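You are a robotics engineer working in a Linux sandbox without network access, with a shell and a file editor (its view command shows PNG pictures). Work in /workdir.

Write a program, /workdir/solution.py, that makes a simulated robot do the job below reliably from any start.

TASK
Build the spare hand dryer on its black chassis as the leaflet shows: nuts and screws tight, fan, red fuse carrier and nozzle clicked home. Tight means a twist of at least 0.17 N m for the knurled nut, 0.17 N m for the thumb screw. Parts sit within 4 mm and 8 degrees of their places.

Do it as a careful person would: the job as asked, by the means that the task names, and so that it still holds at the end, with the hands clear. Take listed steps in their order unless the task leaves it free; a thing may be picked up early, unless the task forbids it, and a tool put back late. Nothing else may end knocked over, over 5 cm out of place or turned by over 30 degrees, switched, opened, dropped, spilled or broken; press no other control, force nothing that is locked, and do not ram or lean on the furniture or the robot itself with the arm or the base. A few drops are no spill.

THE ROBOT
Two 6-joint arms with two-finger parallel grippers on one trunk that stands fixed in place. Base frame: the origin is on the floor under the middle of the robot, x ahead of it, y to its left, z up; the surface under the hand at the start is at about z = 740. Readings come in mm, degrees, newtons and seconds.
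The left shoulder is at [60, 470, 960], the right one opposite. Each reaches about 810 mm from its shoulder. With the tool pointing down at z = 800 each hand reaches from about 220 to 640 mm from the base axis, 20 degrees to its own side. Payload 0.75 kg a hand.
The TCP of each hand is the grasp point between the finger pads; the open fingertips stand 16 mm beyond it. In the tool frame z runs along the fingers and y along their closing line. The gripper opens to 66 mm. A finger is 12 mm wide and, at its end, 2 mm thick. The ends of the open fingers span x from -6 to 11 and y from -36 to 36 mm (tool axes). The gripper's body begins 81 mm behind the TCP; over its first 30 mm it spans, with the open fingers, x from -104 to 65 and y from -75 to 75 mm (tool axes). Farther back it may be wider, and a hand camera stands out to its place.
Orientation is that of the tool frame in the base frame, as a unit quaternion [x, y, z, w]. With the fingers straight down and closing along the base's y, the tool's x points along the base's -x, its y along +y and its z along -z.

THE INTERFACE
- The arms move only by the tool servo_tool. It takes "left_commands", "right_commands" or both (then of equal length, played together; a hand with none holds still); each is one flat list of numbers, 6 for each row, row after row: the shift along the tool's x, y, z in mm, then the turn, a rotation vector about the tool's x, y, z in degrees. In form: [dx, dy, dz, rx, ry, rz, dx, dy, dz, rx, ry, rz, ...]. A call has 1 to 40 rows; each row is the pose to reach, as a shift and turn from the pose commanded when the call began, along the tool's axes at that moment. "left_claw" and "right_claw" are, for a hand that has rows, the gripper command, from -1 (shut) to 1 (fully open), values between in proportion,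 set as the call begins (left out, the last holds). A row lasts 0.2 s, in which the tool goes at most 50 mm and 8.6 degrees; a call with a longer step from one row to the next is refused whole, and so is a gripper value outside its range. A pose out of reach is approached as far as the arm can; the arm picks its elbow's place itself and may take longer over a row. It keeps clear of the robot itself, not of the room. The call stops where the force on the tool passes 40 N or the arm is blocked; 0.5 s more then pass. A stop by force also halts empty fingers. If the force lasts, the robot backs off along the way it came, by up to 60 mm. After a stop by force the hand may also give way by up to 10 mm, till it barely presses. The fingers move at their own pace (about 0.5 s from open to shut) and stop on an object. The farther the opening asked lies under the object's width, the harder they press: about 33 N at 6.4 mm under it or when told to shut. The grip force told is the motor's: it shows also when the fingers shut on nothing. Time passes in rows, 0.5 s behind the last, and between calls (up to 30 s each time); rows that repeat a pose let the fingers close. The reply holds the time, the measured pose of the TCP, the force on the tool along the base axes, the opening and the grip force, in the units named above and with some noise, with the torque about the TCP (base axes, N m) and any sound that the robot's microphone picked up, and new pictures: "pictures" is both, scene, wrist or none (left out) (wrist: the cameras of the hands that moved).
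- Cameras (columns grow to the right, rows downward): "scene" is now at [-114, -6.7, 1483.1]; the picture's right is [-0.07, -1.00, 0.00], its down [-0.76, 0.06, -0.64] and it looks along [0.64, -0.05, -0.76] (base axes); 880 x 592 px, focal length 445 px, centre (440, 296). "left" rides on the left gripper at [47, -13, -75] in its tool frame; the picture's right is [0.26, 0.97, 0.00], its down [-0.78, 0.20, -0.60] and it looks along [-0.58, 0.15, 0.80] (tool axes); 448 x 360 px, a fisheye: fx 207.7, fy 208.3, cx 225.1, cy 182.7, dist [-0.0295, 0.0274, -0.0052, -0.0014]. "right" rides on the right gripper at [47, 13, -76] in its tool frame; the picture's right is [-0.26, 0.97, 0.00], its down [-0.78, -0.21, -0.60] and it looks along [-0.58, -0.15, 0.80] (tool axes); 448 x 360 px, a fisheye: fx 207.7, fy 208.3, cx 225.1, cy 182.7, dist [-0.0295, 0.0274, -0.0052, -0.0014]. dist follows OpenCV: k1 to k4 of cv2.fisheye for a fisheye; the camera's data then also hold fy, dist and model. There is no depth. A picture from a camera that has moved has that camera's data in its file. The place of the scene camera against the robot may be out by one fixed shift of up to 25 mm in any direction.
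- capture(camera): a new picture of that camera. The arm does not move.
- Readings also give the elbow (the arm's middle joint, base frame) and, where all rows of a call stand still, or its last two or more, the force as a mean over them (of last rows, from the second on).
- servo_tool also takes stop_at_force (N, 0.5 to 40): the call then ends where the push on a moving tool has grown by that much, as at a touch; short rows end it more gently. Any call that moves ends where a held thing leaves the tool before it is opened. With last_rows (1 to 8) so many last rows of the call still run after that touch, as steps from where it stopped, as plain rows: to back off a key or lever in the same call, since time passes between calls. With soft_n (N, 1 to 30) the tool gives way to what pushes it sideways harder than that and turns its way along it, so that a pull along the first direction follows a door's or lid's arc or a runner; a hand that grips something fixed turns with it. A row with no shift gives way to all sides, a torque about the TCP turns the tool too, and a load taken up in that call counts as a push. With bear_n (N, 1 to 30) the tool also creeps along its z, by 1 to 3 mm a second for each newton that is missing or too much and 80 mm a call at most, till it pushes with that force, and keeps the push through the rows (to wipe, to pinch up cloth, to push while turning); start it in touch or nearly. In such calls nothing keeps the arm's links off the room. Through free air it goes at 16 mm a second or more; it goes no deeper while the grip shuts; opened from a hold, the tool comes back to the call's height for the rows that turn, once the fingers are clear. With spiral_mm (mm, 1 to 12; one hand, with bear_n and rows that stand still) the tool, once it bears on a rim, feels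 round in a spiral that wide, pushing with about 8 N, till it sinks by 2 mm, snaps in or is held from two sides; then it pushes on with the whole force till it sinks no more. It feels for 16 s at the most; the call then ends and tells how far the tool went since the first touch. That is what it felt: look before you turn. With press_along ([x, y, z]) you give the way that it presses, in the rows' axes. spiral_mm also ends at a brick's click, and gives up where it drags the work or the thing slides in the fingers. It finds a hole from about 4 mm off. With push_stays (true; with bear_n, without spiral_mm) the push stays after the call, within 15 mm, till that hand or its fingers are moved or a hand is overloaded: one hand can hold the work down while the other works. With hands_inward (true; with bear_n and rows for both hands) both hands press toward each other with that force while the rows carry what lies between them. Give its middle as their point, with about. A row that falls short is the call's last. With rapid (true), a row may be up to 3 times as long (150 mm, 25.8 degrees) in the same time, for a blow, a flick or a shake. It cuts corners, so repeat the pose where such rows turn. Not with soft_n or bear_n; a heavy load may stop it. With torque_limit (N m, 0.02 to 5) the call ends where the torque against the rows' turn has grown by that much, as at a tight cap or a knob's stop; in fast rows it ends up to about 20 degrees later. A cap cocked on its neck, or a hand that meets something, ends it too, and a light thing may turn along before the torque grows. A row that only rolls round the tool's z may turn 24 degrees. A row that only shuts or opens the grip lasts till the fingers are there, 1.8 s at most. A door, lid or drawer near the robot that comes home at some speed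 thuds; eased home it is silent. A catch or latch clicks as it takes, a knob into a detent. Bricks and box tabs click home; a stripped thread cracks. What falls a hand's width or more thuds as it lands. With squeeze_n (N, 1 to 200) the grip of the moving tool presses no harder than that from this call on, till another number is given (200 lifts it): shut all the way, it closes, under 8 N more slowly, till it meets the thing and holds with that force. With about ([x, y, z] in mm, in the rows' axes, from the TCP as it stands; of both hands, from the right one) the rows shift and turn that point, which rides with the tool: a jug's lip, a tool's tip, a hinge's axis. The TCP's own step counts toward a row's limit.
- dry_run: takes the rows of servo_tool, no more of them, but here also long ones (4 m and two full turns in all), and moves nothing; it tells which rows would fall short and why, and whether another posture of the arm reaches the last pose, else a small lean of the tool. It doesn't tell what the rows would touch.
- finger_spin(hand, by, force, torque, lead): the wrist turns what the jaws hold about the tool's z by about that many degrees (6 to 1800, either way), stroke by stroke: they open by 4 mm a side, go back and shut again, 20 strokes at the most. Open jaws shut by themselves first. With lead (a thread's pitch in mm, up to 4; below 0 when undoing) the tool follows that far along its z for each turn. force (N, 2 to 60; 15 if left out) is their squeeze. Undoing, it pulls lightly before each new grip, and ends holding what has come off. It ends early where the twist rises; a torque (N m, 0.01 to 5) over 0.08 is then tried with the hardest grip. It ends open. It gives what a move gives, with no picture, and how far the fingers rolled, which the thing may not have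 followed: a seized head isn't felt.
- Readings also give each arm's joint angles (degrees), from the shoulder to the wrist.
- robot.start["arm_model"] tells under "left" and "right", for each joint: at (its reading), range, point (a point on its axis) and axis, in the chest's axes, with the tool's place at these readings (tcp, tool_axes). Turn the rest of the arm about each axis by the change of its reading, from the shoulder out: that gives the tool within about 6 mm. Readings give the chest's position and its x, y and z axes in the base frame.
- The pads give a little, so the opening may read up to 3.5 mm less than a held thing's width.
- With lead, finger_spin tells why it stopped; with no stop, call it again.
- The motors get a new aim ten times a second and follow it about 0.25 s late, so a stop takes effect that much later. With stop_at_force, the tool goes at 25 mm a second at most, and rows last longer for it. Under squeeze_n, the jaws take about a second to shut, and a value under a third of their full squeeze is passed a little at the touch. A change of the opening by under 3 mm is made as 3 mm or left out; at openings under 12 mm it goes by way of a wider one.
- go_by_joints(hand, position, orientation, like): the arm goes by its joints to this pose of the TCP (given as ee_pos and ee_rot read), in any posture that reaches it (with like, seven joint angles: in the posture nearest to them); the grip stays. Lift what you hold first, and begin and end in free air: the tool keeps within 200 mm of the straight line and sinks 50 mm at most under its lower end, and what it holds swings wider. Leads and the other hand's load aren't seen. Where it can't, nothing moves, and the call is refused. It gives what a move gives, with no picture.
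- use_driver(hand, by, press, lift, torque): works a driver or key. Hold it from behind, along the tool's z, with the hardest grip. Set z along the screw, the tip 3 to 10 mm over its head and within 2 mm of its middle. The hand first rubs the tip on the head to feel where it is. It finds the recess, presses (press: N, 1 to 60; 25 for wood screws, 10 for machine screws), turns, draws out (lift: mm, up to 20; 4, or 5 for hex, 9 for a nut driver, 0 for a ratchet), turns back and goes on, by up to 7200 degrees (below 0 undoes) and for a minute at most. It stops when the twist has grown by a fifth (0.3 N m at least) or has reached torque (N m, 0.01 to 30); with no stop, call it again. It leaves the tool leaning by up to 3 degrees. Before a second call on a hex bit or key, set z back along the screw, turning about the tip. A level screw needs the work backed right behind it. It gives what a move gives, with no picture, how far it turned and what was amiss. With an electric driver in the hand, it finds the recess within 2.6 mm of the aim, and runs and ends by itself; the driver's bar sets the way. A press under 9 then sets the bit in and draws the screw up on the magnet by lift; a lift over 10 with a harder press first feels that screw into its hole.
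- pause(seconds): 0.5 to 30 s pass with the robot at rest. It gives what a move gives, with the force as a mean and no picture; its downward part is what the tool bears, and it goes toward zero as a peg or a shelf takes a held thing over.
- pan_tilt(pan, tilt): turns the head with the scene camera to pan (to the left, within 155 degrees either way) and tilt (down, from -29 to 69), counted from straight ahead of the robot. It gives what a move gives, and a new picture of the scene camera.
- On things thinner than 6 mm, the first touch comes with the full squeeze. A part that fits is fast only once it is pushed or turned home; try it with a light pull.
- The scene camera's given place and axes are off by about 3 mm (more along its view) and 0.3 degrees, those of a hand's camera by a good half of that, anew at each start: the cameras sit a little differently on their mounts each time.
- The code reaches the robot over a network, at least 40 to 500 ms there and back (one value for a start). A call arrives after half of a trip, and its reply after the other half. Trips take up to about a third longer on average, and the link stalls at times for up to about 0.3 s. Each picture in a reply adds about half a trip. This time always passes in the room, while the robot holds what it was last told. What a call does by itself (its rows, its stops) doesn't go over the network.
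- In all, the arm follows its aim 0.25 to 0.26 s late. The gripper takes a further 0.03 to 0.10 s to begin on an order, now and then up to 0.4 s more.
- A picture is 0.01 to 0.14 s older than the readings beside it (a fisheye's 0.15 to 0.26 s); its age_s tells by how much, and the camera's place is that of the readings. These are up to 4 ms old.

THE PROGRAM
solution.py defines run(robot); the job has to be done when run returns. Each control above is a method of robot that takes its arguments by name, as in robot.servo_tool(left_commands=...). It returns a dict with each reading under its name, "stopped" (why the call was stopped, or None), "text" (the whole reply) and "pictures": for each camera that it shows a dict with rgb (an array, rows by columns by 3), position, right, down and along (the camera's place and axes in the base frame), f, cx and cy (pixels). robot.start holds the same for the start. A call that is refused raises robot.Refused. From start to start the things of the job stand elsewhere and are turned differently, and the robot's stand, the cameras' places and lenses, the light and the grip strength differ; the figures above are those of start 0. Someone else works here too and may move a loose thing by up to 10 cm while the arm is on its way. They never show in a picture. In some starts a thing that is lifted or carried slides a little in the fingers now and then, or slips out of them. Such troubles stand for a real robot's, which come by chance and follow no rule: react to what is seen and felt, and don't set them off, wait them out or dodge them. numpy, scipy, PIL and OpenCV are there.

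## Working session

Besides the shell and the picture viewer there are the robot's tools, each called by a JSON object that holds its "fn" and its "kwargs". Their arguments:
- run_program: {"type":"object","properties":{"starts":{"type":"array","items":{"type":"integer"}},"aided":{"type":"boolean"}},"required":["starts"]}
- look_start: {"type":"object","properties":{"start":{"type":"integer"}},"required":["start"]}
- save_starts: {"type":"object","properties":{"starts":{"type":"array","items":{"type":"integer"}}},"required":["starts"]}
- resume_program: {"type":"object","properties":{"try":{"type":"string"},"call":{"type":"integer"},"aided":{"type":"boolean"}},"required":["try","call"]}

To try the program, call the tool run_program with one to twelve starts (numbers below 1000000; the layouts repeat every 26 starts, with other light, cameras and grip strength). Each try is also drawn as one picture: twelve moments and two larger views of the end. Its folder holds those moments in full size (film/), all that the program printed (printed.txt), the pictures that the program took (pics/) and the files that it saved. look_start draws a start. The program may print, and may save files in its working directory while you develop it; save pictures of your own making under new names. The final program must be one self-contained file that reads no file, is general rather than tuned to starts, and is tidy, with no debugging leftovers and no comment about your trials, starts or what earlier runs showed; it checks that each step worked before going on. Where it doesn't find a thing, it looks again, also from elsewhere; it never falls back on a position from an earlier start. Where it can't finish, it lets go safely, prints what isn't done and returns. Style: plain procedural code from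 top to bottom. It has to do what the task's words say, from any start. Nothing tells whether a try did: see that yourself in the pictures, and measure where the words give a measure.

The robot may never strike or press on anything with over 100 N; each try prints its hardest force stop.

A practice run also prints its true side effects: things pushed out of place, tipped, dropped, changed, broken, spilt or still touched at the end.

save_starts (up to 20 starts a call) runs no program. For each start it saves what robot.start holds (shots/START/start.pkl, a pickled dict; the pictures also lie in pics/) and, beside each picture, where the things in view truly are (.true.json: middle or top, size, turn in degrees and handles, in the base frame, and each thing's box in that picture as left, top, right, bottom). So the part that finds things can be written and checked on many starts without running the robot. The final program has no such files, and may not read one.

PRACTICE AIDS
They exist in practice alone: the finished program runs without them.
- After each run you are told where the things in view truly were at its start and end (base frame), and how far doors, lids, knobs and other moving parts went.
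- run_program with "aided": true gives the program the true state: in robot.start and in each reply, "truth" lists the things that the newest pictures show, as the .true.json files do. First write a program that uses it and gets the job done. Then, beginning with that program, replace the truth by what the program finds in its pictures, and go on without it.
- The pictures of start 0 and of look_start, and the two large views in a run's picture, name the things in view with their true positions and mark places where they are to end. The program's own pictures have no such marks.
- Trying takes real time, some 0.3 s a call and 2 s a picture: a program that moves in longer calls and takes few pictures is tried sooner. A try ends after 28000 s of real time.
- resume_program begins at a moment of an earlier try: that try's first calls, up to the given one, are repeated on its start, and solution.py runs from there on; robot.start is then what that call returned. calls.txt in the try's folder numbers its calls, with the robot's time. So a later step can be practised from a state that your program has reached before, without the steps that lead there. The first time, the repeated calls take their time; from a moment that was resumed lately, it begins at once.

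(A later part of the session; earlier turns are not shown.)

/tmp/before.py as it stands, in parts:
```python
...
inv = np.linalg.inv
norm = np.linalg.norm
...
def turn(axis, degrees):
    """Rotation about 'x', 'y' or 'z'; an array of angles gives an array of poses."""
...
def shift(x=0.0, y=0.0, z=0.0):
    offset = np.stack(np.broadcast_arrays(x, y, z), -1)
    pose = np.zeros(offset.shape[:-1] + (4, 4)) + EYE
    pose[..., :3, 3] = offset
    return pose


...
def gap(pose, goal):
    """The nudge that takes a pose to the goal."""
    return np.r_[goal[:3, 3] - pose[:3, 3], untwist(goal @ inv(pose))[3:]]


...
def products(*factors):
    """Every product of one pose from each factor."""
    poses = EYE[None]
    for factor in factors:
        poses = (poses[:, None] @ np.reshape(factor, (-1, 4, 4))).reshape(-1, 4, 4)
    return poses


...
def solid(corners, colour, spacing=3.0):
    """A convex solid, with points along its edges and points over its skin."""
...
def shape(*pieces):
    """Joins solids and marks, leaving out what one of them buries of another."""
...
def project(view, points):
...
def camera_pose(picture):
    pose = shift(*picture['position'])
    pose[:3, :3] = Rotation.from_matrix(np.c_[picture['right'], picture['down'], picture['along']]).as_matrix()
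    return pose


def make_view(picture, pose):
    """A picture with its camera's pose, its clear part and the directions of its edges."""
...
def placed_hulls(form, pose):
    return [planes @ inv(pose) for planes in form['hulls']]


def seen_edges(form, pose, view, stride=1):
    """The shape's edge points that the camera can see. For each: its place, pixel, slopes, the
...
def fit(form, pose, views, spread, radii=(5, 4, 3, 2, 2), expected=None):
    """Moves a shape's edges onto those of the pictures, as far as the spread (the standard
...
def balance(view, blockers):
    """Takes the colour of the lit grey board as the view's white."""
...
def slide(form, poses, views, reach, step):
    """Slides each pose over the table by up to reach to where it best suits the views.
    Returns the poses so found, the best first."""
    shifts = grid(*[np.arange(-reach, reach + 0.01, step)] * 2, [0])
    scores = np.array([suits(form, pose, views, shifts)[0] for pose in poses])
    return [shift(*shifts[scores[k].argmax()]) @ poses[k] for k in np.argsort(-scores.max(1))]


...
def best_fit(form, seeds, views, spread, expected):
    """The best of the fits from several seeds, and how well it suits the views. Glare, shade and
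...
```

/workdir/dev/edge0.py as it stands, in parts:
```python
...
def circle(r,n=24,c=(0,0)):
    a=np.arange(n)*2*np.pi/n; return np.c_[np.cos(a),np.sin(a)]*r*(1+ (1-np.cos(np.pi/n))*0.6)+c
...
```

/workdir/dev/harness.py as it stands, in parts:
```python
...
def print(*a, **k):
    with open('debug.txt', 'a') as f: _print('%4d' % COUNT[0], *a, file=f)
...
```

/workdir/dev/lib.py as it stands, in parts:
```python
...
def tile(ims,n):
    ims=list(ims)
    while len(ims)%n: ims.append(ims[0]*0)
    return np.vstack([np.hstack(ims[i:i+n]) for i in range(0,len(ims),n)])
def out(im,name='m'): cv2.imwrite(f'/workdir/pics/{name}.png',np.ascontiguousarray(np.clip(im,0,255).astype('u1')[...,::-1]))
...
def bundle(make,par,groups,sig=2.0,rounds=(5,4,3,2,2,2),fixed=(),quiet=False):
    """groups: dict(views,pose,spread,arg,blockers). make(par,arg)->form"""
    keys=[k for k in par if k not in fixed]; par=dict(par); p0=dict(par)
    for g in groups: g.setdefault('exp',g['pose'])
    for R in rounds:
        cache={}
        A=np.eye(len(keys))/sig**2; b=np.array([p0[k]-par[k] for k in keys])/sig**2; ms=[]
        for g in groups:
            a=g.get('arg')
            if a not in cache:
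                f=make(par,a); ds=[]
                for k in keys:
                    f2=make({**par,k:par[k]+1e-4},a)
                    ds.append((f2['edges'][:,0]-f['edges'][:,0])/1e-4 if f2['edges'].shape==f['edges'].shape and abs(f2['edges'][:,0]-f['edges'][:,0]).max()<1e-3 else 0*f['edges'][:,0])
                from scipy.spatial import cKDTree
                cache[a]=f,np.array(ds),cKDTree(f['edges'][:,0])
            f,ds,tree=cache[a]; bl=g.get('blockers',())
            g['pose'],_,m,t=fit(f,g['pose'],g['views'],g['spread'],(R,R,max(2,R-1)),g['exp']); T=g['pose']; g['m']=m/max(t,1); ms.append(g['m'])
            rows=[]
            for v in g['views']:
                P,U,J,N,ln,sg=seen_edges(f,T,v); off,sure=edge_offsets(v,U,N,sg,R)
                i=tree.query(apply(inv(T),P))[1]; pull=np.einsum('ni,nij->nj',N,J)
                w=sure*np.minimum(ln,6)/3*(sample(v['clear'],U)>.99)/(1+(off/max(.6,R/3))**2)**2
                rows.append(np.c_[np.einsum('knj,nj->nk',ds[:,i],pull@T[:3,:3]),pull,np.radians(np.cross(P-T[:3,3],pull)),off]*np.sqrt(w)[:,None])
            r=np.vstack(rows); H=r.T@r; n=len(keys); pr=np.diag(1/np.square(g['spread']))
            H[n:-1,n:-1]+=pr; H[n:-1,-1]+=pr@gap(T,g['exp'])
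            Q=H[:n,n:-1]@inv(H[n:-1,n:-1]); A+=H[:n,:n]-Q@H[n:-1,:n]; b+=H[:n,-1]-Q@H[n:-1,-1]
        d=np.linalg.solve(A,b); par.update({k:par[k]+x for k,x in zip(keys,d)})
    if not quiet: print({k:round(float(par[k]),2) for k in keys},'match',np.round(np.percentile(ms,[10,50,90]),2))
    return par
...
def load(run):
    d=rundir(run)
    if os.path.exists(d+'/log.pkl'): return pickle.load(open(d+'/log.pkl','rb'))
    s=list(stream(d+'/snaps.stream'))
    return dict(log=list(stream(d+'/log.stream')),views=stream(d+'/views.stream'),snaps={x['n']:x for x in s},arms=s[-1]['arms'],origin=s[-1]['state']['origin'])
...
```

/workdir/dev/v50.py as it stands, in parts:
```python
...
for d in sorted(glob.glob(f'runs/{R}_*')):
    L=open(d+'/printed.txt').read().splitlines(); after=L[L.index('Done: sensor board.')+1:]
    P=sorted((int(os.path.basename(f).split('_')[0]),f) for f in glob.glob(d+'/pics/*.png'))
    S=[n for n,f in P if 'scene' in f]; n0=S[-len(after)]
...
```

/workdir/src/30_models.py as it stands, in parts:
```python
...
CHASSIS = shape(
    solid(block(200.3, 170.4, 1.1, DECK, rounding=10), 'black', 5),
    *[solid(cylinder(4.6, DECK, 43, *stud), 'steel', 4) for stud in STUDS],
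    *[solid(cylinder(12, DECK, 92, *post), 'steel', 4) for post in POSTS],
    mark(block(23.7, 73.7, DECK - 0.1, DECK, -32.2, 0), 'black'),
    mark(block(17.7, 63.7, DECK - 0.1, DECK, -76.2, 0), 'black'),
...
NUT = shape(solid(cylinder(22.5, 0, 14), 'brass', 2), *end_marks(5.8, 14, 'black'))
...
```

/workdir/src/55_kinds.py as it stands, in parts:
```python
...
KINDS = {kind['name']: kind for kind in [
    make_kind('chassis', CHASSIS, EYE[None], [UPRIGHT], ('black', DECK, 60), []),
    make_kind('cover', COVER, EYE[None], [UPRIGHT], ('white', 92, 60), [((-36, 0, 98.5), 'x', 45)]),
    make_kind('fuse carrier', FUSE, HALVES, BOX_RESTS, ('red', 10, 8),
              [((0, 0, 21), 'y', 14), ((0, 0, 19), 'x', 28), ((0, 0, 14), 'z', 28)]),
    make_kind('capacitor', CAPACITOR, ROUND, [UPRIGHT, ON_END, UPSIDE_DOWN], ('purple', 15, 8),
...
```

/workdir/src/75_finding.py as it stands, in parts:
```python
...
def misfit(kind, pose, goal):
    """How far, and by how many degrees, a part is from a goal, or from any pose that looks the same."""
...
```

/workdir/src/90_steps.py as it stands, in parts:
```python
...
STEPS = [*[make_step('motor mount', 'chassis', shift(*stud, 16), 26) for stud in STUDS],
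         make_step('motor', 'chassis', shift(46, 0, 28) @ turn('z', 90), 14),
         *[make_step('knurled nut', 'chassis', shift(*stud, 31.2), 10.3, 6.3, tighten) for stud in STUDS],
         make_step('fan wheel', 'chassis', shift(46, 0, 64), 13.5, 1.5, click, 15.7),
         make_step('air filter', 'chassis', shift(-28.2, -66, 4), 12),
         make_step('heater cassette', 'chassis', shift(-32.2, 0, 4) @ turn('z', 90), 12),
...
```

View /workdir/pics/in1.png

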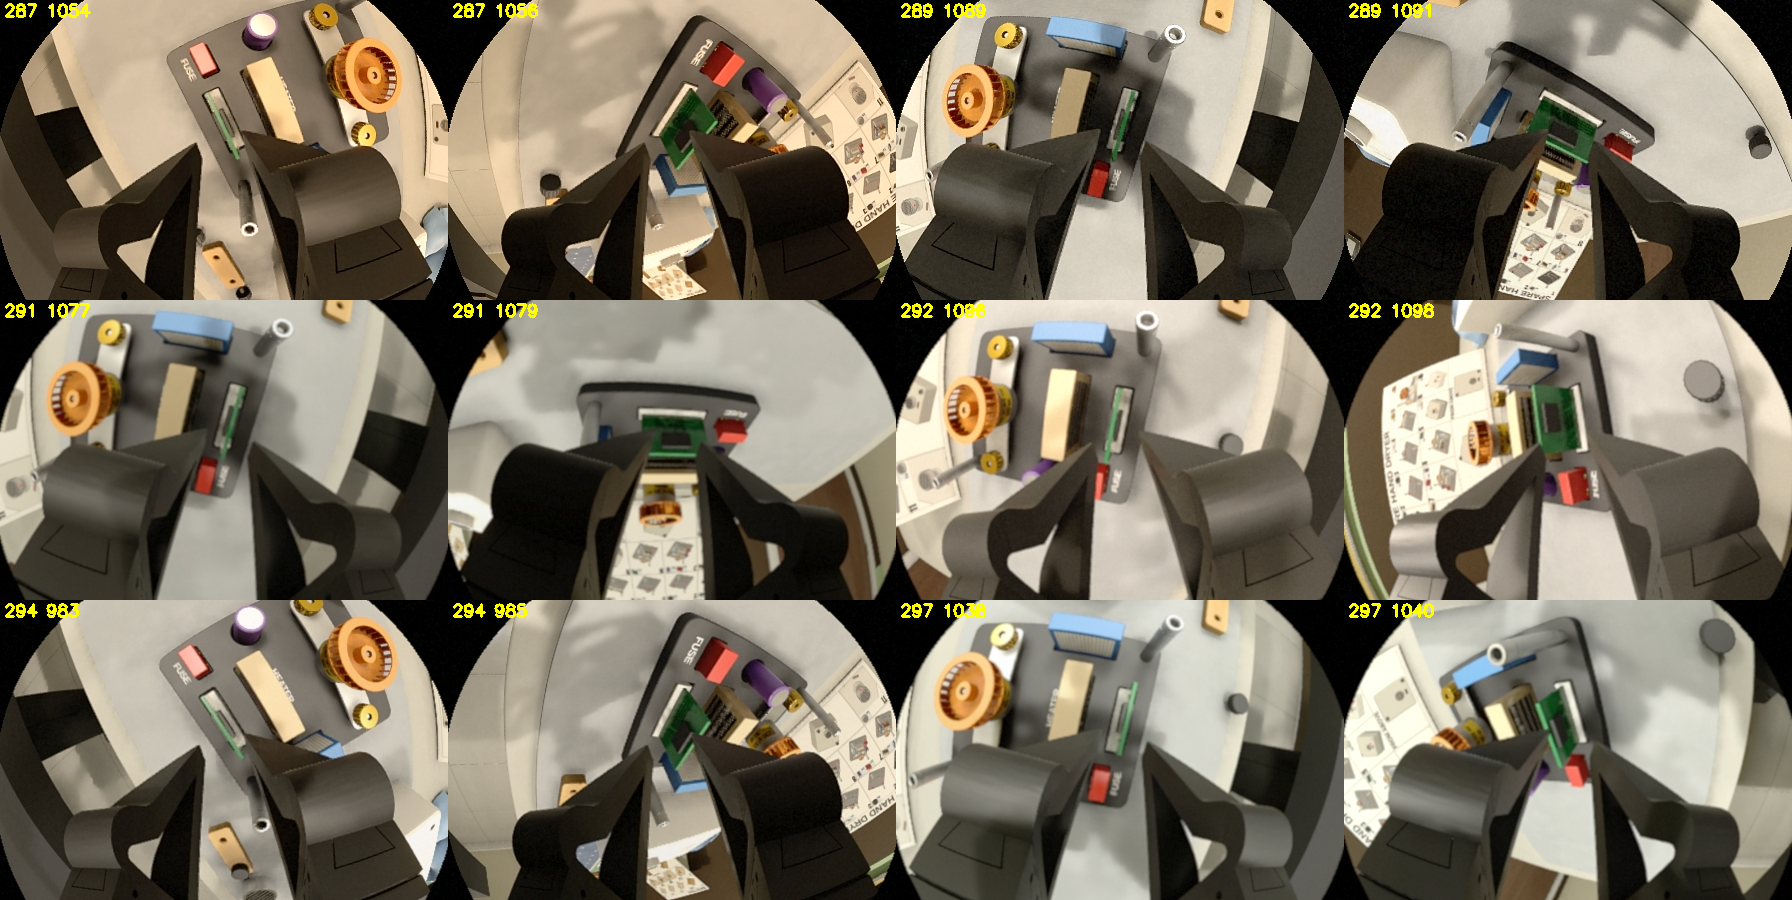

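View /workdir/pics/in2.png

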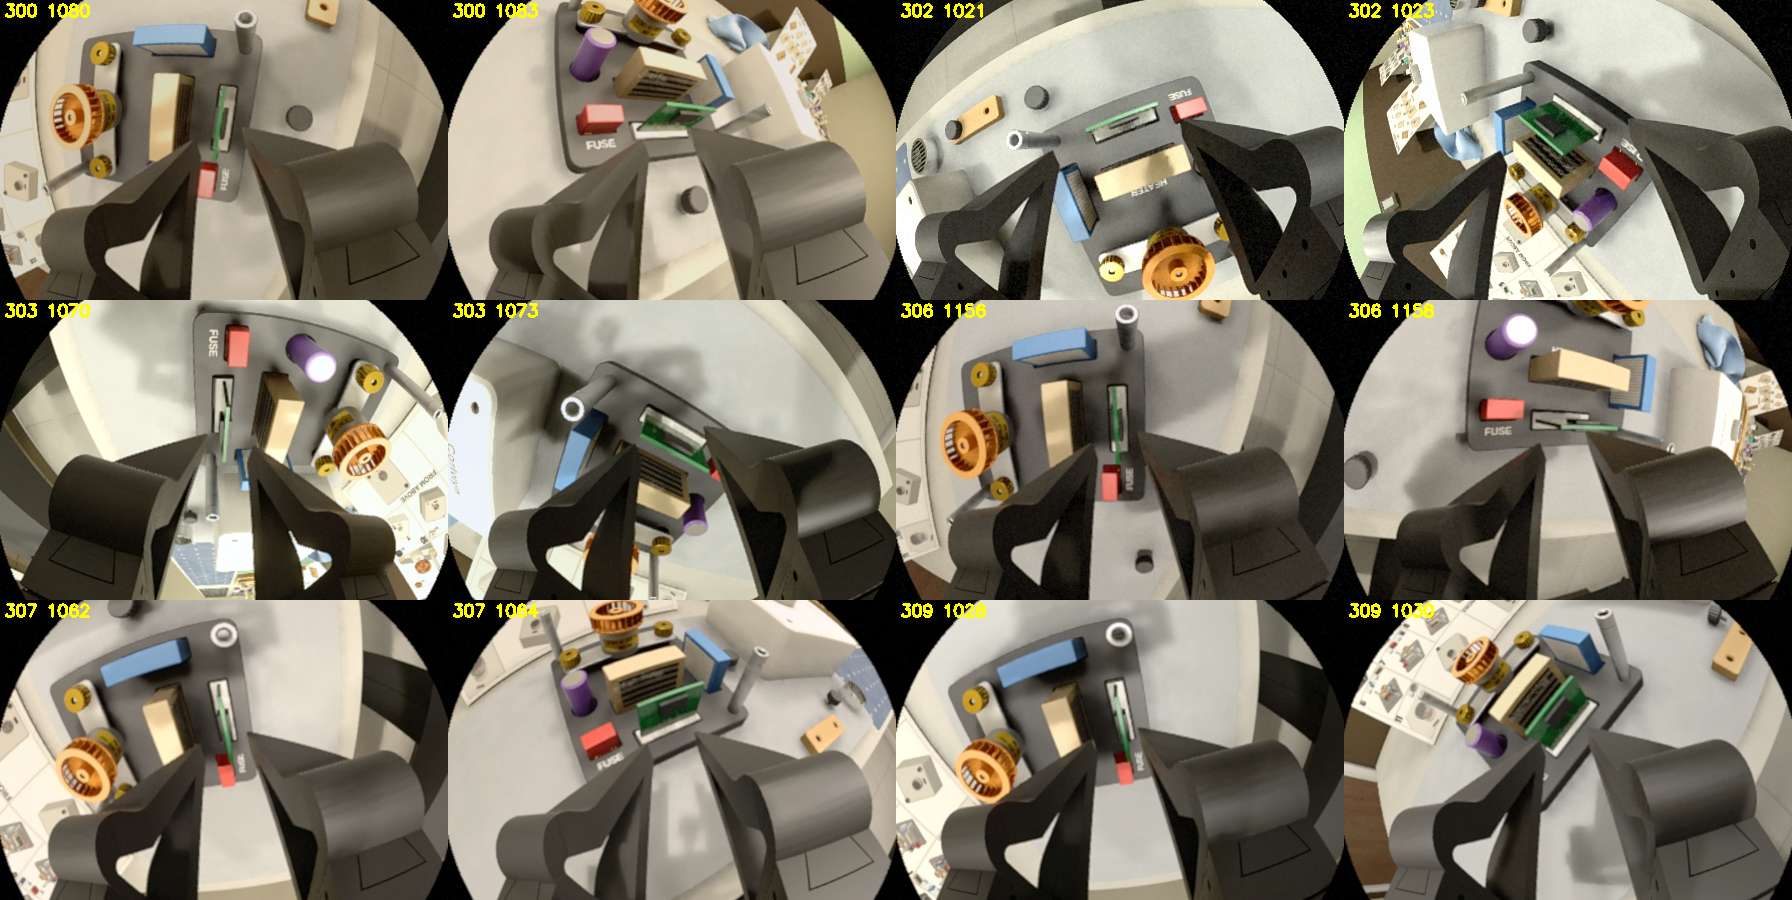

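View /workdir/pics/ends.png

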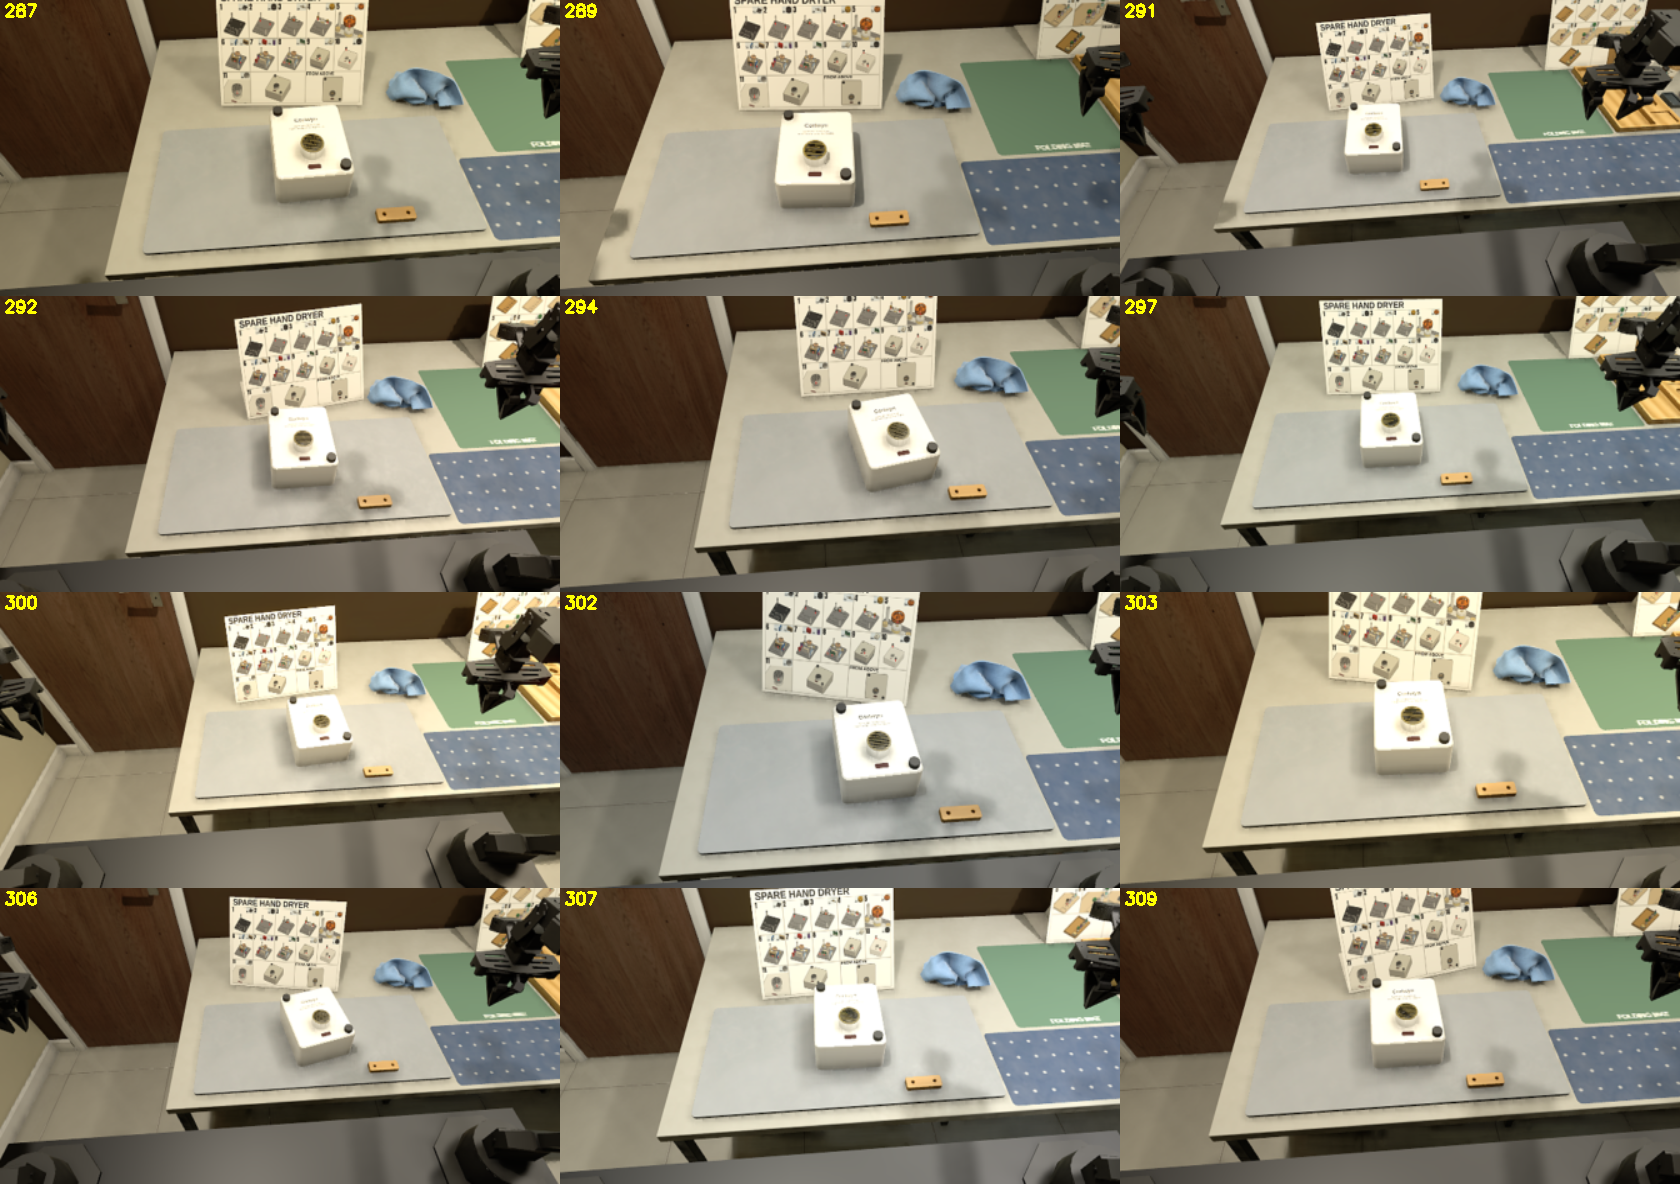

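```bash
cd /workdir; cat > dev/m50.py <<'EOF'
exec(open('/workdir/dev/lib.py').read())
E={287:'motor 513 -118 802 -89;cover 468 -118 806 -88;heater 436 -119 781 -89;sensor 393 -120 781 -89;air 443 -186 781 -88;capacitor 452 -57 779 x;mount 513 -59 771 x;fan 513 -118 823 x;fuse 398 -60 769 91;nozzle 432 -119 857 -88;screw 384 -190 845 x;nut 512 -59 788 x;screw 552 -47 845 x',
289:'cover 457 4 806 -93;heater 425 6 781 -93;nozzle 421 6 857 -93;screw 547 69 845 x;screw 368 -60 845 x',
291:'cover 523 25 806 -91;heater 492 26 781 89;nozzle 487 25 857 -91;screw 610 91 845 x;screw 435 -42 845 x',
292:'motor 518 -120 802 -90;cover 473 -118 806 -90;heater 440 -120 781 90;sensor 397 -119 781 90;air 444 -186 781 -89;capacitor 459 -57 779 x;mount 518 -61 771 x;fan 518 -120 823 x;fuse 404 -59 770 91;nozzle 437 -119 858 89;screw 558 -49 845 x;nut 518 -61 788 x;screw 387 -189 845 x',
294:'motor 541 -174 802 -80;cover 495 -182 806 -80;heater 463 -187 781 -81;sensor 420 -194 781 99;capacitor 471 -122 779 x;mount 531 -117 771 x;fuse 418 -133 770 98;nozzle 460 -188 857 99;screw 421 -264 845 x;nut 531 -116 788 x;screw 568 -99 845 x',
297:'cover 521 -23 806 -90;nozzle 485 -22 858 90;screw 608 45 845 x;screw 435 -92 845 x',
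300:'cover 507 -177 806 -85;sensor 430 -184 781 -86;capacitor 488 -116 779 x;fuse 433 -123 769 93;nozzle 471 -180 857 94;screw 586 -102 845 x;screw 426 -253 845 x',
302:'cover 461 -127 806 -87;nozzle 425 -129 857 -87;screw 543 -54 845 x;screw 379 -201 845 x',
303:'motor 570 -71 802 -92;cover 523 -70 806 -91;heater 492 -69 781 -91;sensor 448 -69 781 -91;air 495 -135 781 89;capacitor 510 -9 779 x;mount 570 -13 771 x;fan 570 -71 823 x;fuse 456 -9 769 90;nozzle 487 -70 858 -91;nut 568 -129 788 x;screw 436 -137 845 x;nut 570 -13 788 x;screw 610 -3 845 x',
306:'motor 543 -148 802 -77;cover 498 -159 806 -77;sensor 423 -176 781 -76;air 485 -230 781 -77;mount 530 -92 771 x;fuse 418 -116 770 102;nozzle 463 -167 858 105;screw 566 -72 845 x;nut 529 -92 788 x;screw 430 -245 845 x',
307:'motor 568 -76 802 -91;cover 522 -74 806 -91;heater 491 -74 781 -90;sensor 446 -73 781 -91;capacitor 509 -12 779 x;fan 568 -76 823 x;fuse 456 -12 769 89;nozzle 486 -74 858 -90;nut 570 -17 788 x;screw 610 -6 845 x;nut 568 -133 788 x;screw 435 -141 845 x',
309:'cover 521 -71 806 -90;nozzle 485 -71 857 -90;screw 435 -141 845 x;screw 606 -1 845 x'}
Z=dict(mount=771,motor=802,nut=788,fan=823,air=781,heater=781,sensor=781,capacitor=779,fuse=769,cover=806.5,screw=845,nozzle=857.5)
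key=lambda n:{'motor mount':'mount','knurled nut':'nut','thumb screw':'screw'}.get(n,n.split()[0])
FR={}
for s,t in E.items():
    T=[e.split() for e in t.split(';')]; a,b=sorted([np.array(e[1:3],float) for e in T if e[0]=='screw'],key=lambda p:p[0])
    yaw=np.degrees(np.arctan2(*(b-a)[::-1])-np.arctan2(69,86)); F=FR[s]=shift(*(a+b)/2)@turn('z',yaw); off=[];ang=[]
    for e in T:
        off.append(min(norm(np.array(e[1:4],float)-np.r_[(F@st['seat'])[:2,3],Z[e[0]]]) for st in STEPS if key(st['name'])==e[0]))
        if e[4]!='x': ang.append(abs((float(e[4])+90-yaw+90)%180-90))
    print(s,len(T),'parts told; worst %.1f mm, %.1f deg'%(max(off),max(ang)))
EOF
python3 dev/m50.py; for d in runs/049_*; do echo -n "$d: "; python3 - $d <<'EOF'
import sys,re,numpy as np
t=open(sys.argv[1]+'/debug.txt').read()
print([(max(v),int((np.array(v)>=.17).sum()),float(k)) for v,k in [([float(x) for x in a.split()],k) for a,k in re.findall(r'twists \[([^\]]*)\] (\S+)',t)] if v])
EOF
done
```

```text
287 13 parts told; worst 1.5 mm, 0.7 deg
289 5 parts told; worst 0.9 mm, 0.0 deg
291 5 parts told; worst 1.8 mm, 0.5 deg
292 13 parts told; worst 1.5 mm, 1.6 deg
294 11 parts told; worst 1.4 mm, 1.6 deg
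297 4 parts told; worst 1.5 mm, 0.4 deg
300 7 parts told; worst 1.4 mm, 1.6 deg
302 4 parts told; worst 0.7 mm, 0.1 deg
303 14 parts told; worst 1.6 mm, 1.1 deg
306 10 parts told; worst 1.1 mm, 1.9 deg
307 12 parts told; worst 1.7 mm, 1.1 deg
309 4 parts told; worst 0.8 mm, 0.6 deg
runs/049_start260: [(0.29, 5, 6.33), (0.28, 3, 6.33), (0.37, 6, 6.22), (0.36, 7, 6.28)]
runs/049_start262: [(0.27, 5, 6.32), (0.31, 5, 6.38), (0.27, 6, 6.25), (0.4, 7, 6.33)]
runs/049_start264: [(0.35, 6, 6.25), (0.41, 6, 6.28), (0.38, 7, 6.21), (0.4, 6, 6.28)]
runs/049_start267: [(0.36, 2, 6.31), (0.39, 3, 6.31), (0.29, 7, 6.24), (0.34, 6, 6.28)]
runs/049_start269: [(0.38, 5, 6.21), (0.39, 6, 6.44), (0.32, 7, 6.22), (0.41, 6, 6.28)]
runs/049_start270: [(0.29, 4, 6.39), (0.29, 5, 6.44), (0.4, 6, 6.25), (0.37, 5, 6.28)]
runs/049_start272: [(0.27, 5, 6.25), (0.34, 6, 6.38), (0.39, 4, 6.24), (0.44, 7, 6.28)]
runs/049_start273: [(0.25, 4, 6.38), (0.35, 4, 6.22), (0.39, 6, 6.22)]
runs/049_start275: [(0.37, 5, 6.31), (0.41, 4, 6.33), (0.24, 2, 6.22), (0.34, 5, 6.28)]
runs/049_start278: [(0.27, 3, 6.32), (0.36, 4, 6.33), (0.28, 3, 6.28), (0.43, 6, 6.22)]
runs/049_start279: [(0.31, 3, 6.22), (0.27, 6, 6.31), (0.3, 5, 6.22), (0.32, 5, 6.21)]
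runs/049_start285: [(0.3, 4, 6.38), (0.26, 5, 6.25), (0.45, 7, 6.22), (0.48, 6, 6.28)]
```

```bash
cd /workdir; cat > dev/m51.py <<'EOF'
# fits every inner part in the hand views taken between the last inner steps and the cover
exec(open('/workdir/dev/lib.py').read())
from PIL import Image
CH={289:(457.5,4.5,-3),291:(522.5,24.5,-1.5),297:(521.5,-23.5,0),300:(506,-177.5,4.6),302:(461,-127.5,3),309:(520.5,-71,0.5),294:(494.5,-181.5,9.6),306:(498,-158.5,13),287:(468,-118.5,1.7),292:(472.5,-119,.5),303:(523,-70,-1),307:(522.5,-73.5,-1)}
inner=STEPS[:11]
for s in eval(sys.argv[1]):
    d=f'runs/050_start{s}'; L=open(d+'/printed.txt').read().splitlines()
    P=sorted((int(os.path.basename(f).split('_')[0]),f) for f in glob.glob(d+'/pics/*.png')); S=[n for n,f in P if 'scene' in f]
    n1=S[-len(L[L.index('Done: sensor board.')+1:])]; n0=S[-len(L[L.index('Done: capacitor.')+1:])]; nf=S[-len(L[L.index('Done: fuse carrier.')+1:])]
    W=shift(CH[s][0],CH[s][1],749)@turn('z',CH[s][2]); views=[]
    hand=[(n,f) for n,f in P if 'scene' not in f]
    for n,f in [x for x in hand if x[0]<nf][-2:]+[x for x in hand if x[0]<n0][-2:]+[x for x in hand if x[0]<n1][-2:]:
        j=json.load(open(f[:-3]+'json')); j['rgb']=np.array(Image.open(f).convert('RGB')); v=make_view(j,inv(W)@camera_pose(j))
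        k=9 if n<nf else 10 if n<n0 else 11
        form=shape(*[solid(c,'black',5) for c in CHASSIS['solids'][:1]]); allh=[h for st in inner[:k] for h in placed_hulls(KINDS[st['name']]['form'],st['seat'])]
        v['clear'][215:]=0; v['blockers']=allh; balance(v,allh+CHASSIS['hulls']); best=None
        for g in slide(CHASSIS,products(shift(z=np.array([-20,-10,0,10,20])),turn('z',[-6,-3,0,3,6])),[v],36,2)[:4]:
            p,_,m,l=fit(CHASSIS,g,[v],[15,15,15,4,4,4],(8,6,5,4,3,3,2,2))
            q=m/l+np.mean([fit(KINDS[st['name']]['form'],p@st['seat'],[dict(v,blockers=[])],[.3]*6,[2])[2]/600 for st in inner[:k]])
            if best is None or q>best[0]: best=q,p,m/l
        if best[2]>.4: v['pose']=inv(best[1])@v['pose']; views.append((k,v))
    res=[]
    for i,st in enumerate(inner):
        if 'mount' in st['name']: continue
        kind=KINDS[st['name']]; vs=[dict(v,blockers=CHASSIS['hulls']+[h for o in inner[:k] if o is not st for h in placed_hulls(KINDS[o['name']]['form'],o['seat'])]) for k,v in views if k>i]
        if not vs: res.append(st['name'][:6]+' -'); continue
        pose,q=best_fit(kind['form'],[shift(z=z)@st['seat'] for z in (0,3,6)],vs,[2,2,4,3,3,4],None)
        off,ang=misfit(kind,pose,st['seat']); res.append('%s %.1f/%.0f(%.1f)'%(st['name'][:4],off,ang,q))
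    print(s,len(views),' '.join(res),flush=True)
EOF
(python3 dev/m51.py "[289,291,297,287,294,303]" > /tmp/a.txt 2>&1 &) ; python3 dev/m51.py "[300,302,309,292,306,307]"; sleep 15; cat /tmp/a.txt
```

```text
300 6 moto 0.9/2(0.5) knur 0.7/1(0.7) knur 1.2/1(1.0) fan  2.1/1(0.3) air  0.8/1(1.0) heat 0.6/1(1.2) fuse 0.5/3(1.0) capa 1.2/1(1.0) sens 1.3/1(0.8)
302 6 moto 2.1/2(0.4) knur 0.5/0(0.5) knur 2.5/1(0.5) fan  2.1/1(0.2) air  1.4/1(1.2) heat 0.9/2(0.8) fuse 0.6/2(1.2) capa 1.8/1(0.9) sens 1.1/1(1.0)
309 6 moto 1.7/3(0.4) knur 3.0/2(0.6) knur 8.3/2(0.4) fan  1.9/1(1.0) air  3.0/3(1.0) heat 0.8/1(0.6) fuse 1.0/3(0.3) capa 0.9/1(1.1) sens 2.0/1(0.9)
292 4 moto 1.7/3(0.2) knur 0.5/1(0.6) knur 0.4/1(0.9) fan  1.9/0(0.2) air  1.3/1(1.3) heat 1.5/1(0.9) fuse 1.9/3(0.7) capa 1.6/0(0.6) sens 1.6/0(1.0)
306 5 moto 0.2/1(0.2) knur 0.4/2(0.6) knur 0.5/1(1.0) fan  0.8/1(0.3) air  0.8/0(1.5) heat 0.8/1(0.9) fuse 1.5/2(1.2) capa 0.8/1(1.0) sens 0.6/1(0.8)
307 3 moto 2.0/2(0.6) knur 0.4/1(0.6) knur 1.4/1(1.1) fan  1.7/1(1.3) air  0.8/1(1.6) heat 1.1/0(0.9) fuse 1.2/2(1.4) capa 1.3/1(0.3) sens 1.1/0(1.0)
289 4 moto 1.9/3(0.3) knur 2.0/1(0.1) knur 2.1/1(0.7) fan  1.5/2(1.0) air  0.9/1(1.1) heat 1.6/1(0.7) fuse 1.1/2(1.0) capa 1.5/1(0.3) sens 3.3/2(1.0)
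291 6 moto 1.0/1(0.3) knur 0.6/1(0.7) knur 0.5/2(0.6) fan  0.7/1(1.1) air  1.5/0(1.1) heat 1.5/2(0.9) fuse 0.7/2(0.8) capa 1.3/1(0.5) sens 1.7/1(0.7)
297 5 moto 1.1/2(0.3) knur 1.8/0(0.3) knur 0.4/1(0.5) fan  2.0/0(0.9) air  1.1/1(1.3) heat 0.9/1(0.6) fuse 1.2/3(0.9) capa 3.4/1(0.5) sens 1.7/1(0.9)
287 6 moto 0.7/1(0.3) knur 0.5/1(0.7) knur 2.4/1(0.3) fan  0.9/0(0.3) air  1.5/1(0.3) heat 0.9/1(0.4) fuse 0.7/1(1.1) capa 0.9/1(1.4) sens 1.7/0(0.8)
294 6 moto 1.3/4(0.5) knur 0.3/0(0.6) knur 1.2/0(0.4) fan  1.5/1(1.1) air  0.6/1(0.5) heat 1.3/1(0.8) fuse 2.0/2(0.7) capa 1.0/1(1.4) sens 0.6/0(0.9)
303 6 moto 1.0/1(0.5) knur 0.5/1(0.5) knur 1.5/1(0.4) fan  2.7/1(0.6) air  1.6/0(0.8) heat 0.8/1(0.4) fuse 1.4/2(1.2) capa 0.9/1(1.5) sens 2.0/0(0.8)
```

```bash
cd /workdir; cat > dev/m52.py <<'EOF'
exec(open('/workdir/dev/lib.py').read())
from PIL import Image
d='runs/050_start309'
P=sorted((int(os.path.basename(f).split('_')[0]),f) for f in glob.glob(d+'/pics/*.png')); S=[n for n,f in P if 'scene' in f]; print(S)
hand=[(n,f) for n,f in P if 'scene' not in f]
L=open(d+'/printed.txt').read().splitlines()
ends=[S[-len(L[i+1:])] for i,l in enumerate(L) if 'knurled' in l or 'fan' in l or 'air filter.' in l and 'Done' in l]
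W=shift(520.5,-71,749); ims=[]; V=[]
for e in ends[1:]:
    for n,f in [x for x in hand if x[0]<e][-2:]:
        j=json.load(open(f[:-3]+'json')); j['rgb']=np.array(Image.open(f).convert('RGB')); v=make_view(j,inv(W)@camera_pose(j))
        inner=STEPS[:5]; allh=[h for st in inner for h in placed_hulls(KINDS[st['name']]['form'],st['seat'])]
        v['clear'][215:]=0; v['blockers']=allh; balance(v,allh+CHASSIS['hulls']); best=None
        for g in slide(CHASSIS,products(shift(z=np.array([-20,-10,0,10,20])),turn('z',[-6,-3,0,3,6])),[v],36,2)[:6]:
            p,_,m,l=fit(CHASSIS,g,[v],[15,15,15,4,4,4],(8,6,5,4,3,3,2,2))
            q=m/l+np.mean([fit(KINDS[st['name']]['form'],p@st['seat'],[dict(v,blockers=[])],[.3]*6,[2])[2]/600 for st in inner])
            if best is None or q>best[0]: best=q,p,m/l
        v['pose']=inv(best[1])@v['pose']; v['blockers']=[]; V.append(v)
        c=project(v,np.array([[46,-58,36.]]))[0]; x,y=np.clip(c-(70,60),0,(308,240)).astype(int)
        im=cv2.resize((255*(j['rgb'][y:y+120,x:x+140]/255)**.75).astype('u1'),None,fx=4,fy=4,interpolation=cv2.INTER_CUBIC)
        for px in seen_edges(NUT,STEPS[4]['seat'],v)[1]: cv2.circle(im,tuple(((px-(x,y)+.5)*4).astype(int)),1,(0,255,255),-1)
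        cv2.putText(im,'%d fit %.2f'%(n,best[2]),(4,20),0,.7,(255,255,0),2); ims.append(im)
    pose,q=best_fit(NUT,[shift(z=z)@STEPS[4]['seat'] for z in (0,3,6)],V[-2:],[2,2,4,3,3,4],None); print(e,gap(STEPS[4]['seat'],pose),round(q,2))
out(tile(ims,3))
EOF
python3 dev/m52.py
```

```text
[0, 4, 7, 60, 195, 229, 261, 316, 362, 572, 783, 848, 868, 897, 927, 980, 1007, 1032, 1057, 1313, 1506, 1540]
783 [-0.07 -0.01  0.81  0.63  0.2   0.09] 0.28
848 [ 0.56 -0.06 -0.75 -0.21  0.11 -0.06] -0.03
897 [ 1.08 -2.17 -1.6   0.55  1.09 -0.07] 0.12
```

View /workdir/pics/m.png

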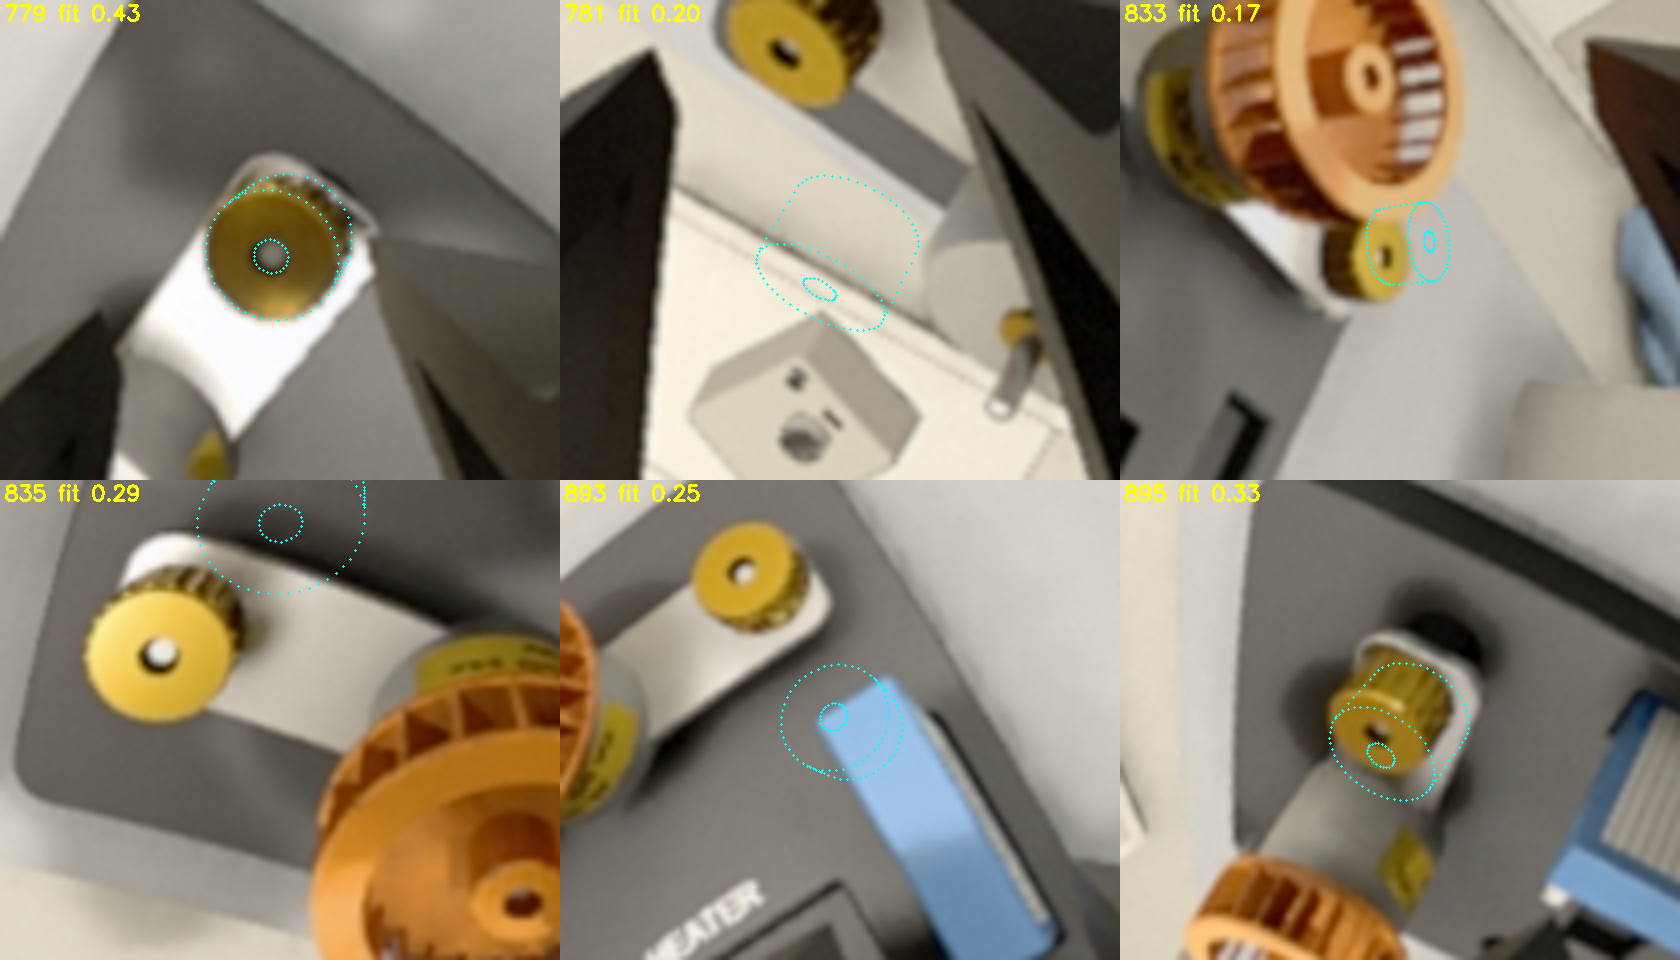

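```bash
cd /workdir; cat > dev/m53.py <<'EOF'
exec(open('/workdir/dev/lib.py').read())
from PIL import Image
ims=[]
for s,word in eval(sys.argv[1]):
    d=f'runs/050_start{s}'
    P=sorted((int(os.path.basename(f).split('_')[0]),f) for f in glob.glob(d+'/pics/*.png')); S=[(n,f) for n,f in P if 'scene' in f]
    L=open(d+'/printed.txt').read().splitlines(); i=[k for k,l in enumerate(L) if word in l][0]
    e,sf=S[-len(L[i+1:])]; b=S[-len(L[i+1:])-1][0]
    hand=[(n,f) for n,f in P if 'scene' not in f]; mid=[x for x in hand if b<x[0]<e]; print(s,word,b,e,[n for n,f in mid][-12:])
    for n,f in mid[-4:-2]+[(e,sf)]+[x for x in hand if x[0]>e][:1]:
        im=np.array(Image.open(f).convert('RGB'))
        if 'scene' in f: im=cv2.resize(im[170:470,170:620],(448,300),interpolation=cv2.INTER_CUBIC)
        im=(255*(im/255)**0.75).astype('u1')[:300]; cv2.putText(im,'%d %d'%(s,n),(4,16),0,.55,(255,255,0),2); ims.append(im)
out(tile(ims,4),sys.argv[2])
EOF
python3 dev/m53.py "[(307,'left the tool'),(309,'left the tool'),(309,'not in the fingers'),(292,'missed')]" s1; python3 dev/m53.py "[(300,'40 N'),(306,'40 N'),(307,'40 N')]" s2
```

```text
307 left the tool 1285 1456 [1334, 1340, 1347, 1353, 1359, 1368, 1376, 1384, 1390, 1428, 1452, 1454]
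309 left the tool 1313 1506 [1397, 1403, 1409, 1415, 1421, 1427, 1433, 1439, 1446, 1482, 1502, 1504]
309 not in the fingers 848 868 [850, 864, 866]
292 missed 583 792 [670, 677, 683, 689, 695, 702, 708, 717, 724, 760, 788, 790]
300 40 N 347 479 [374, 391, 400, 411, 422, 425, 427, 430, 451, 464, 475, 477]
306 40 N 418 653 [525, 538, 541, 543, 546, 571, 583, 595, 607, 622, 648, 651]
307 40 N 321 533 [402, 413, 423, 434, 445, 456, 466, 477, 487, 499, 529, 531]
```

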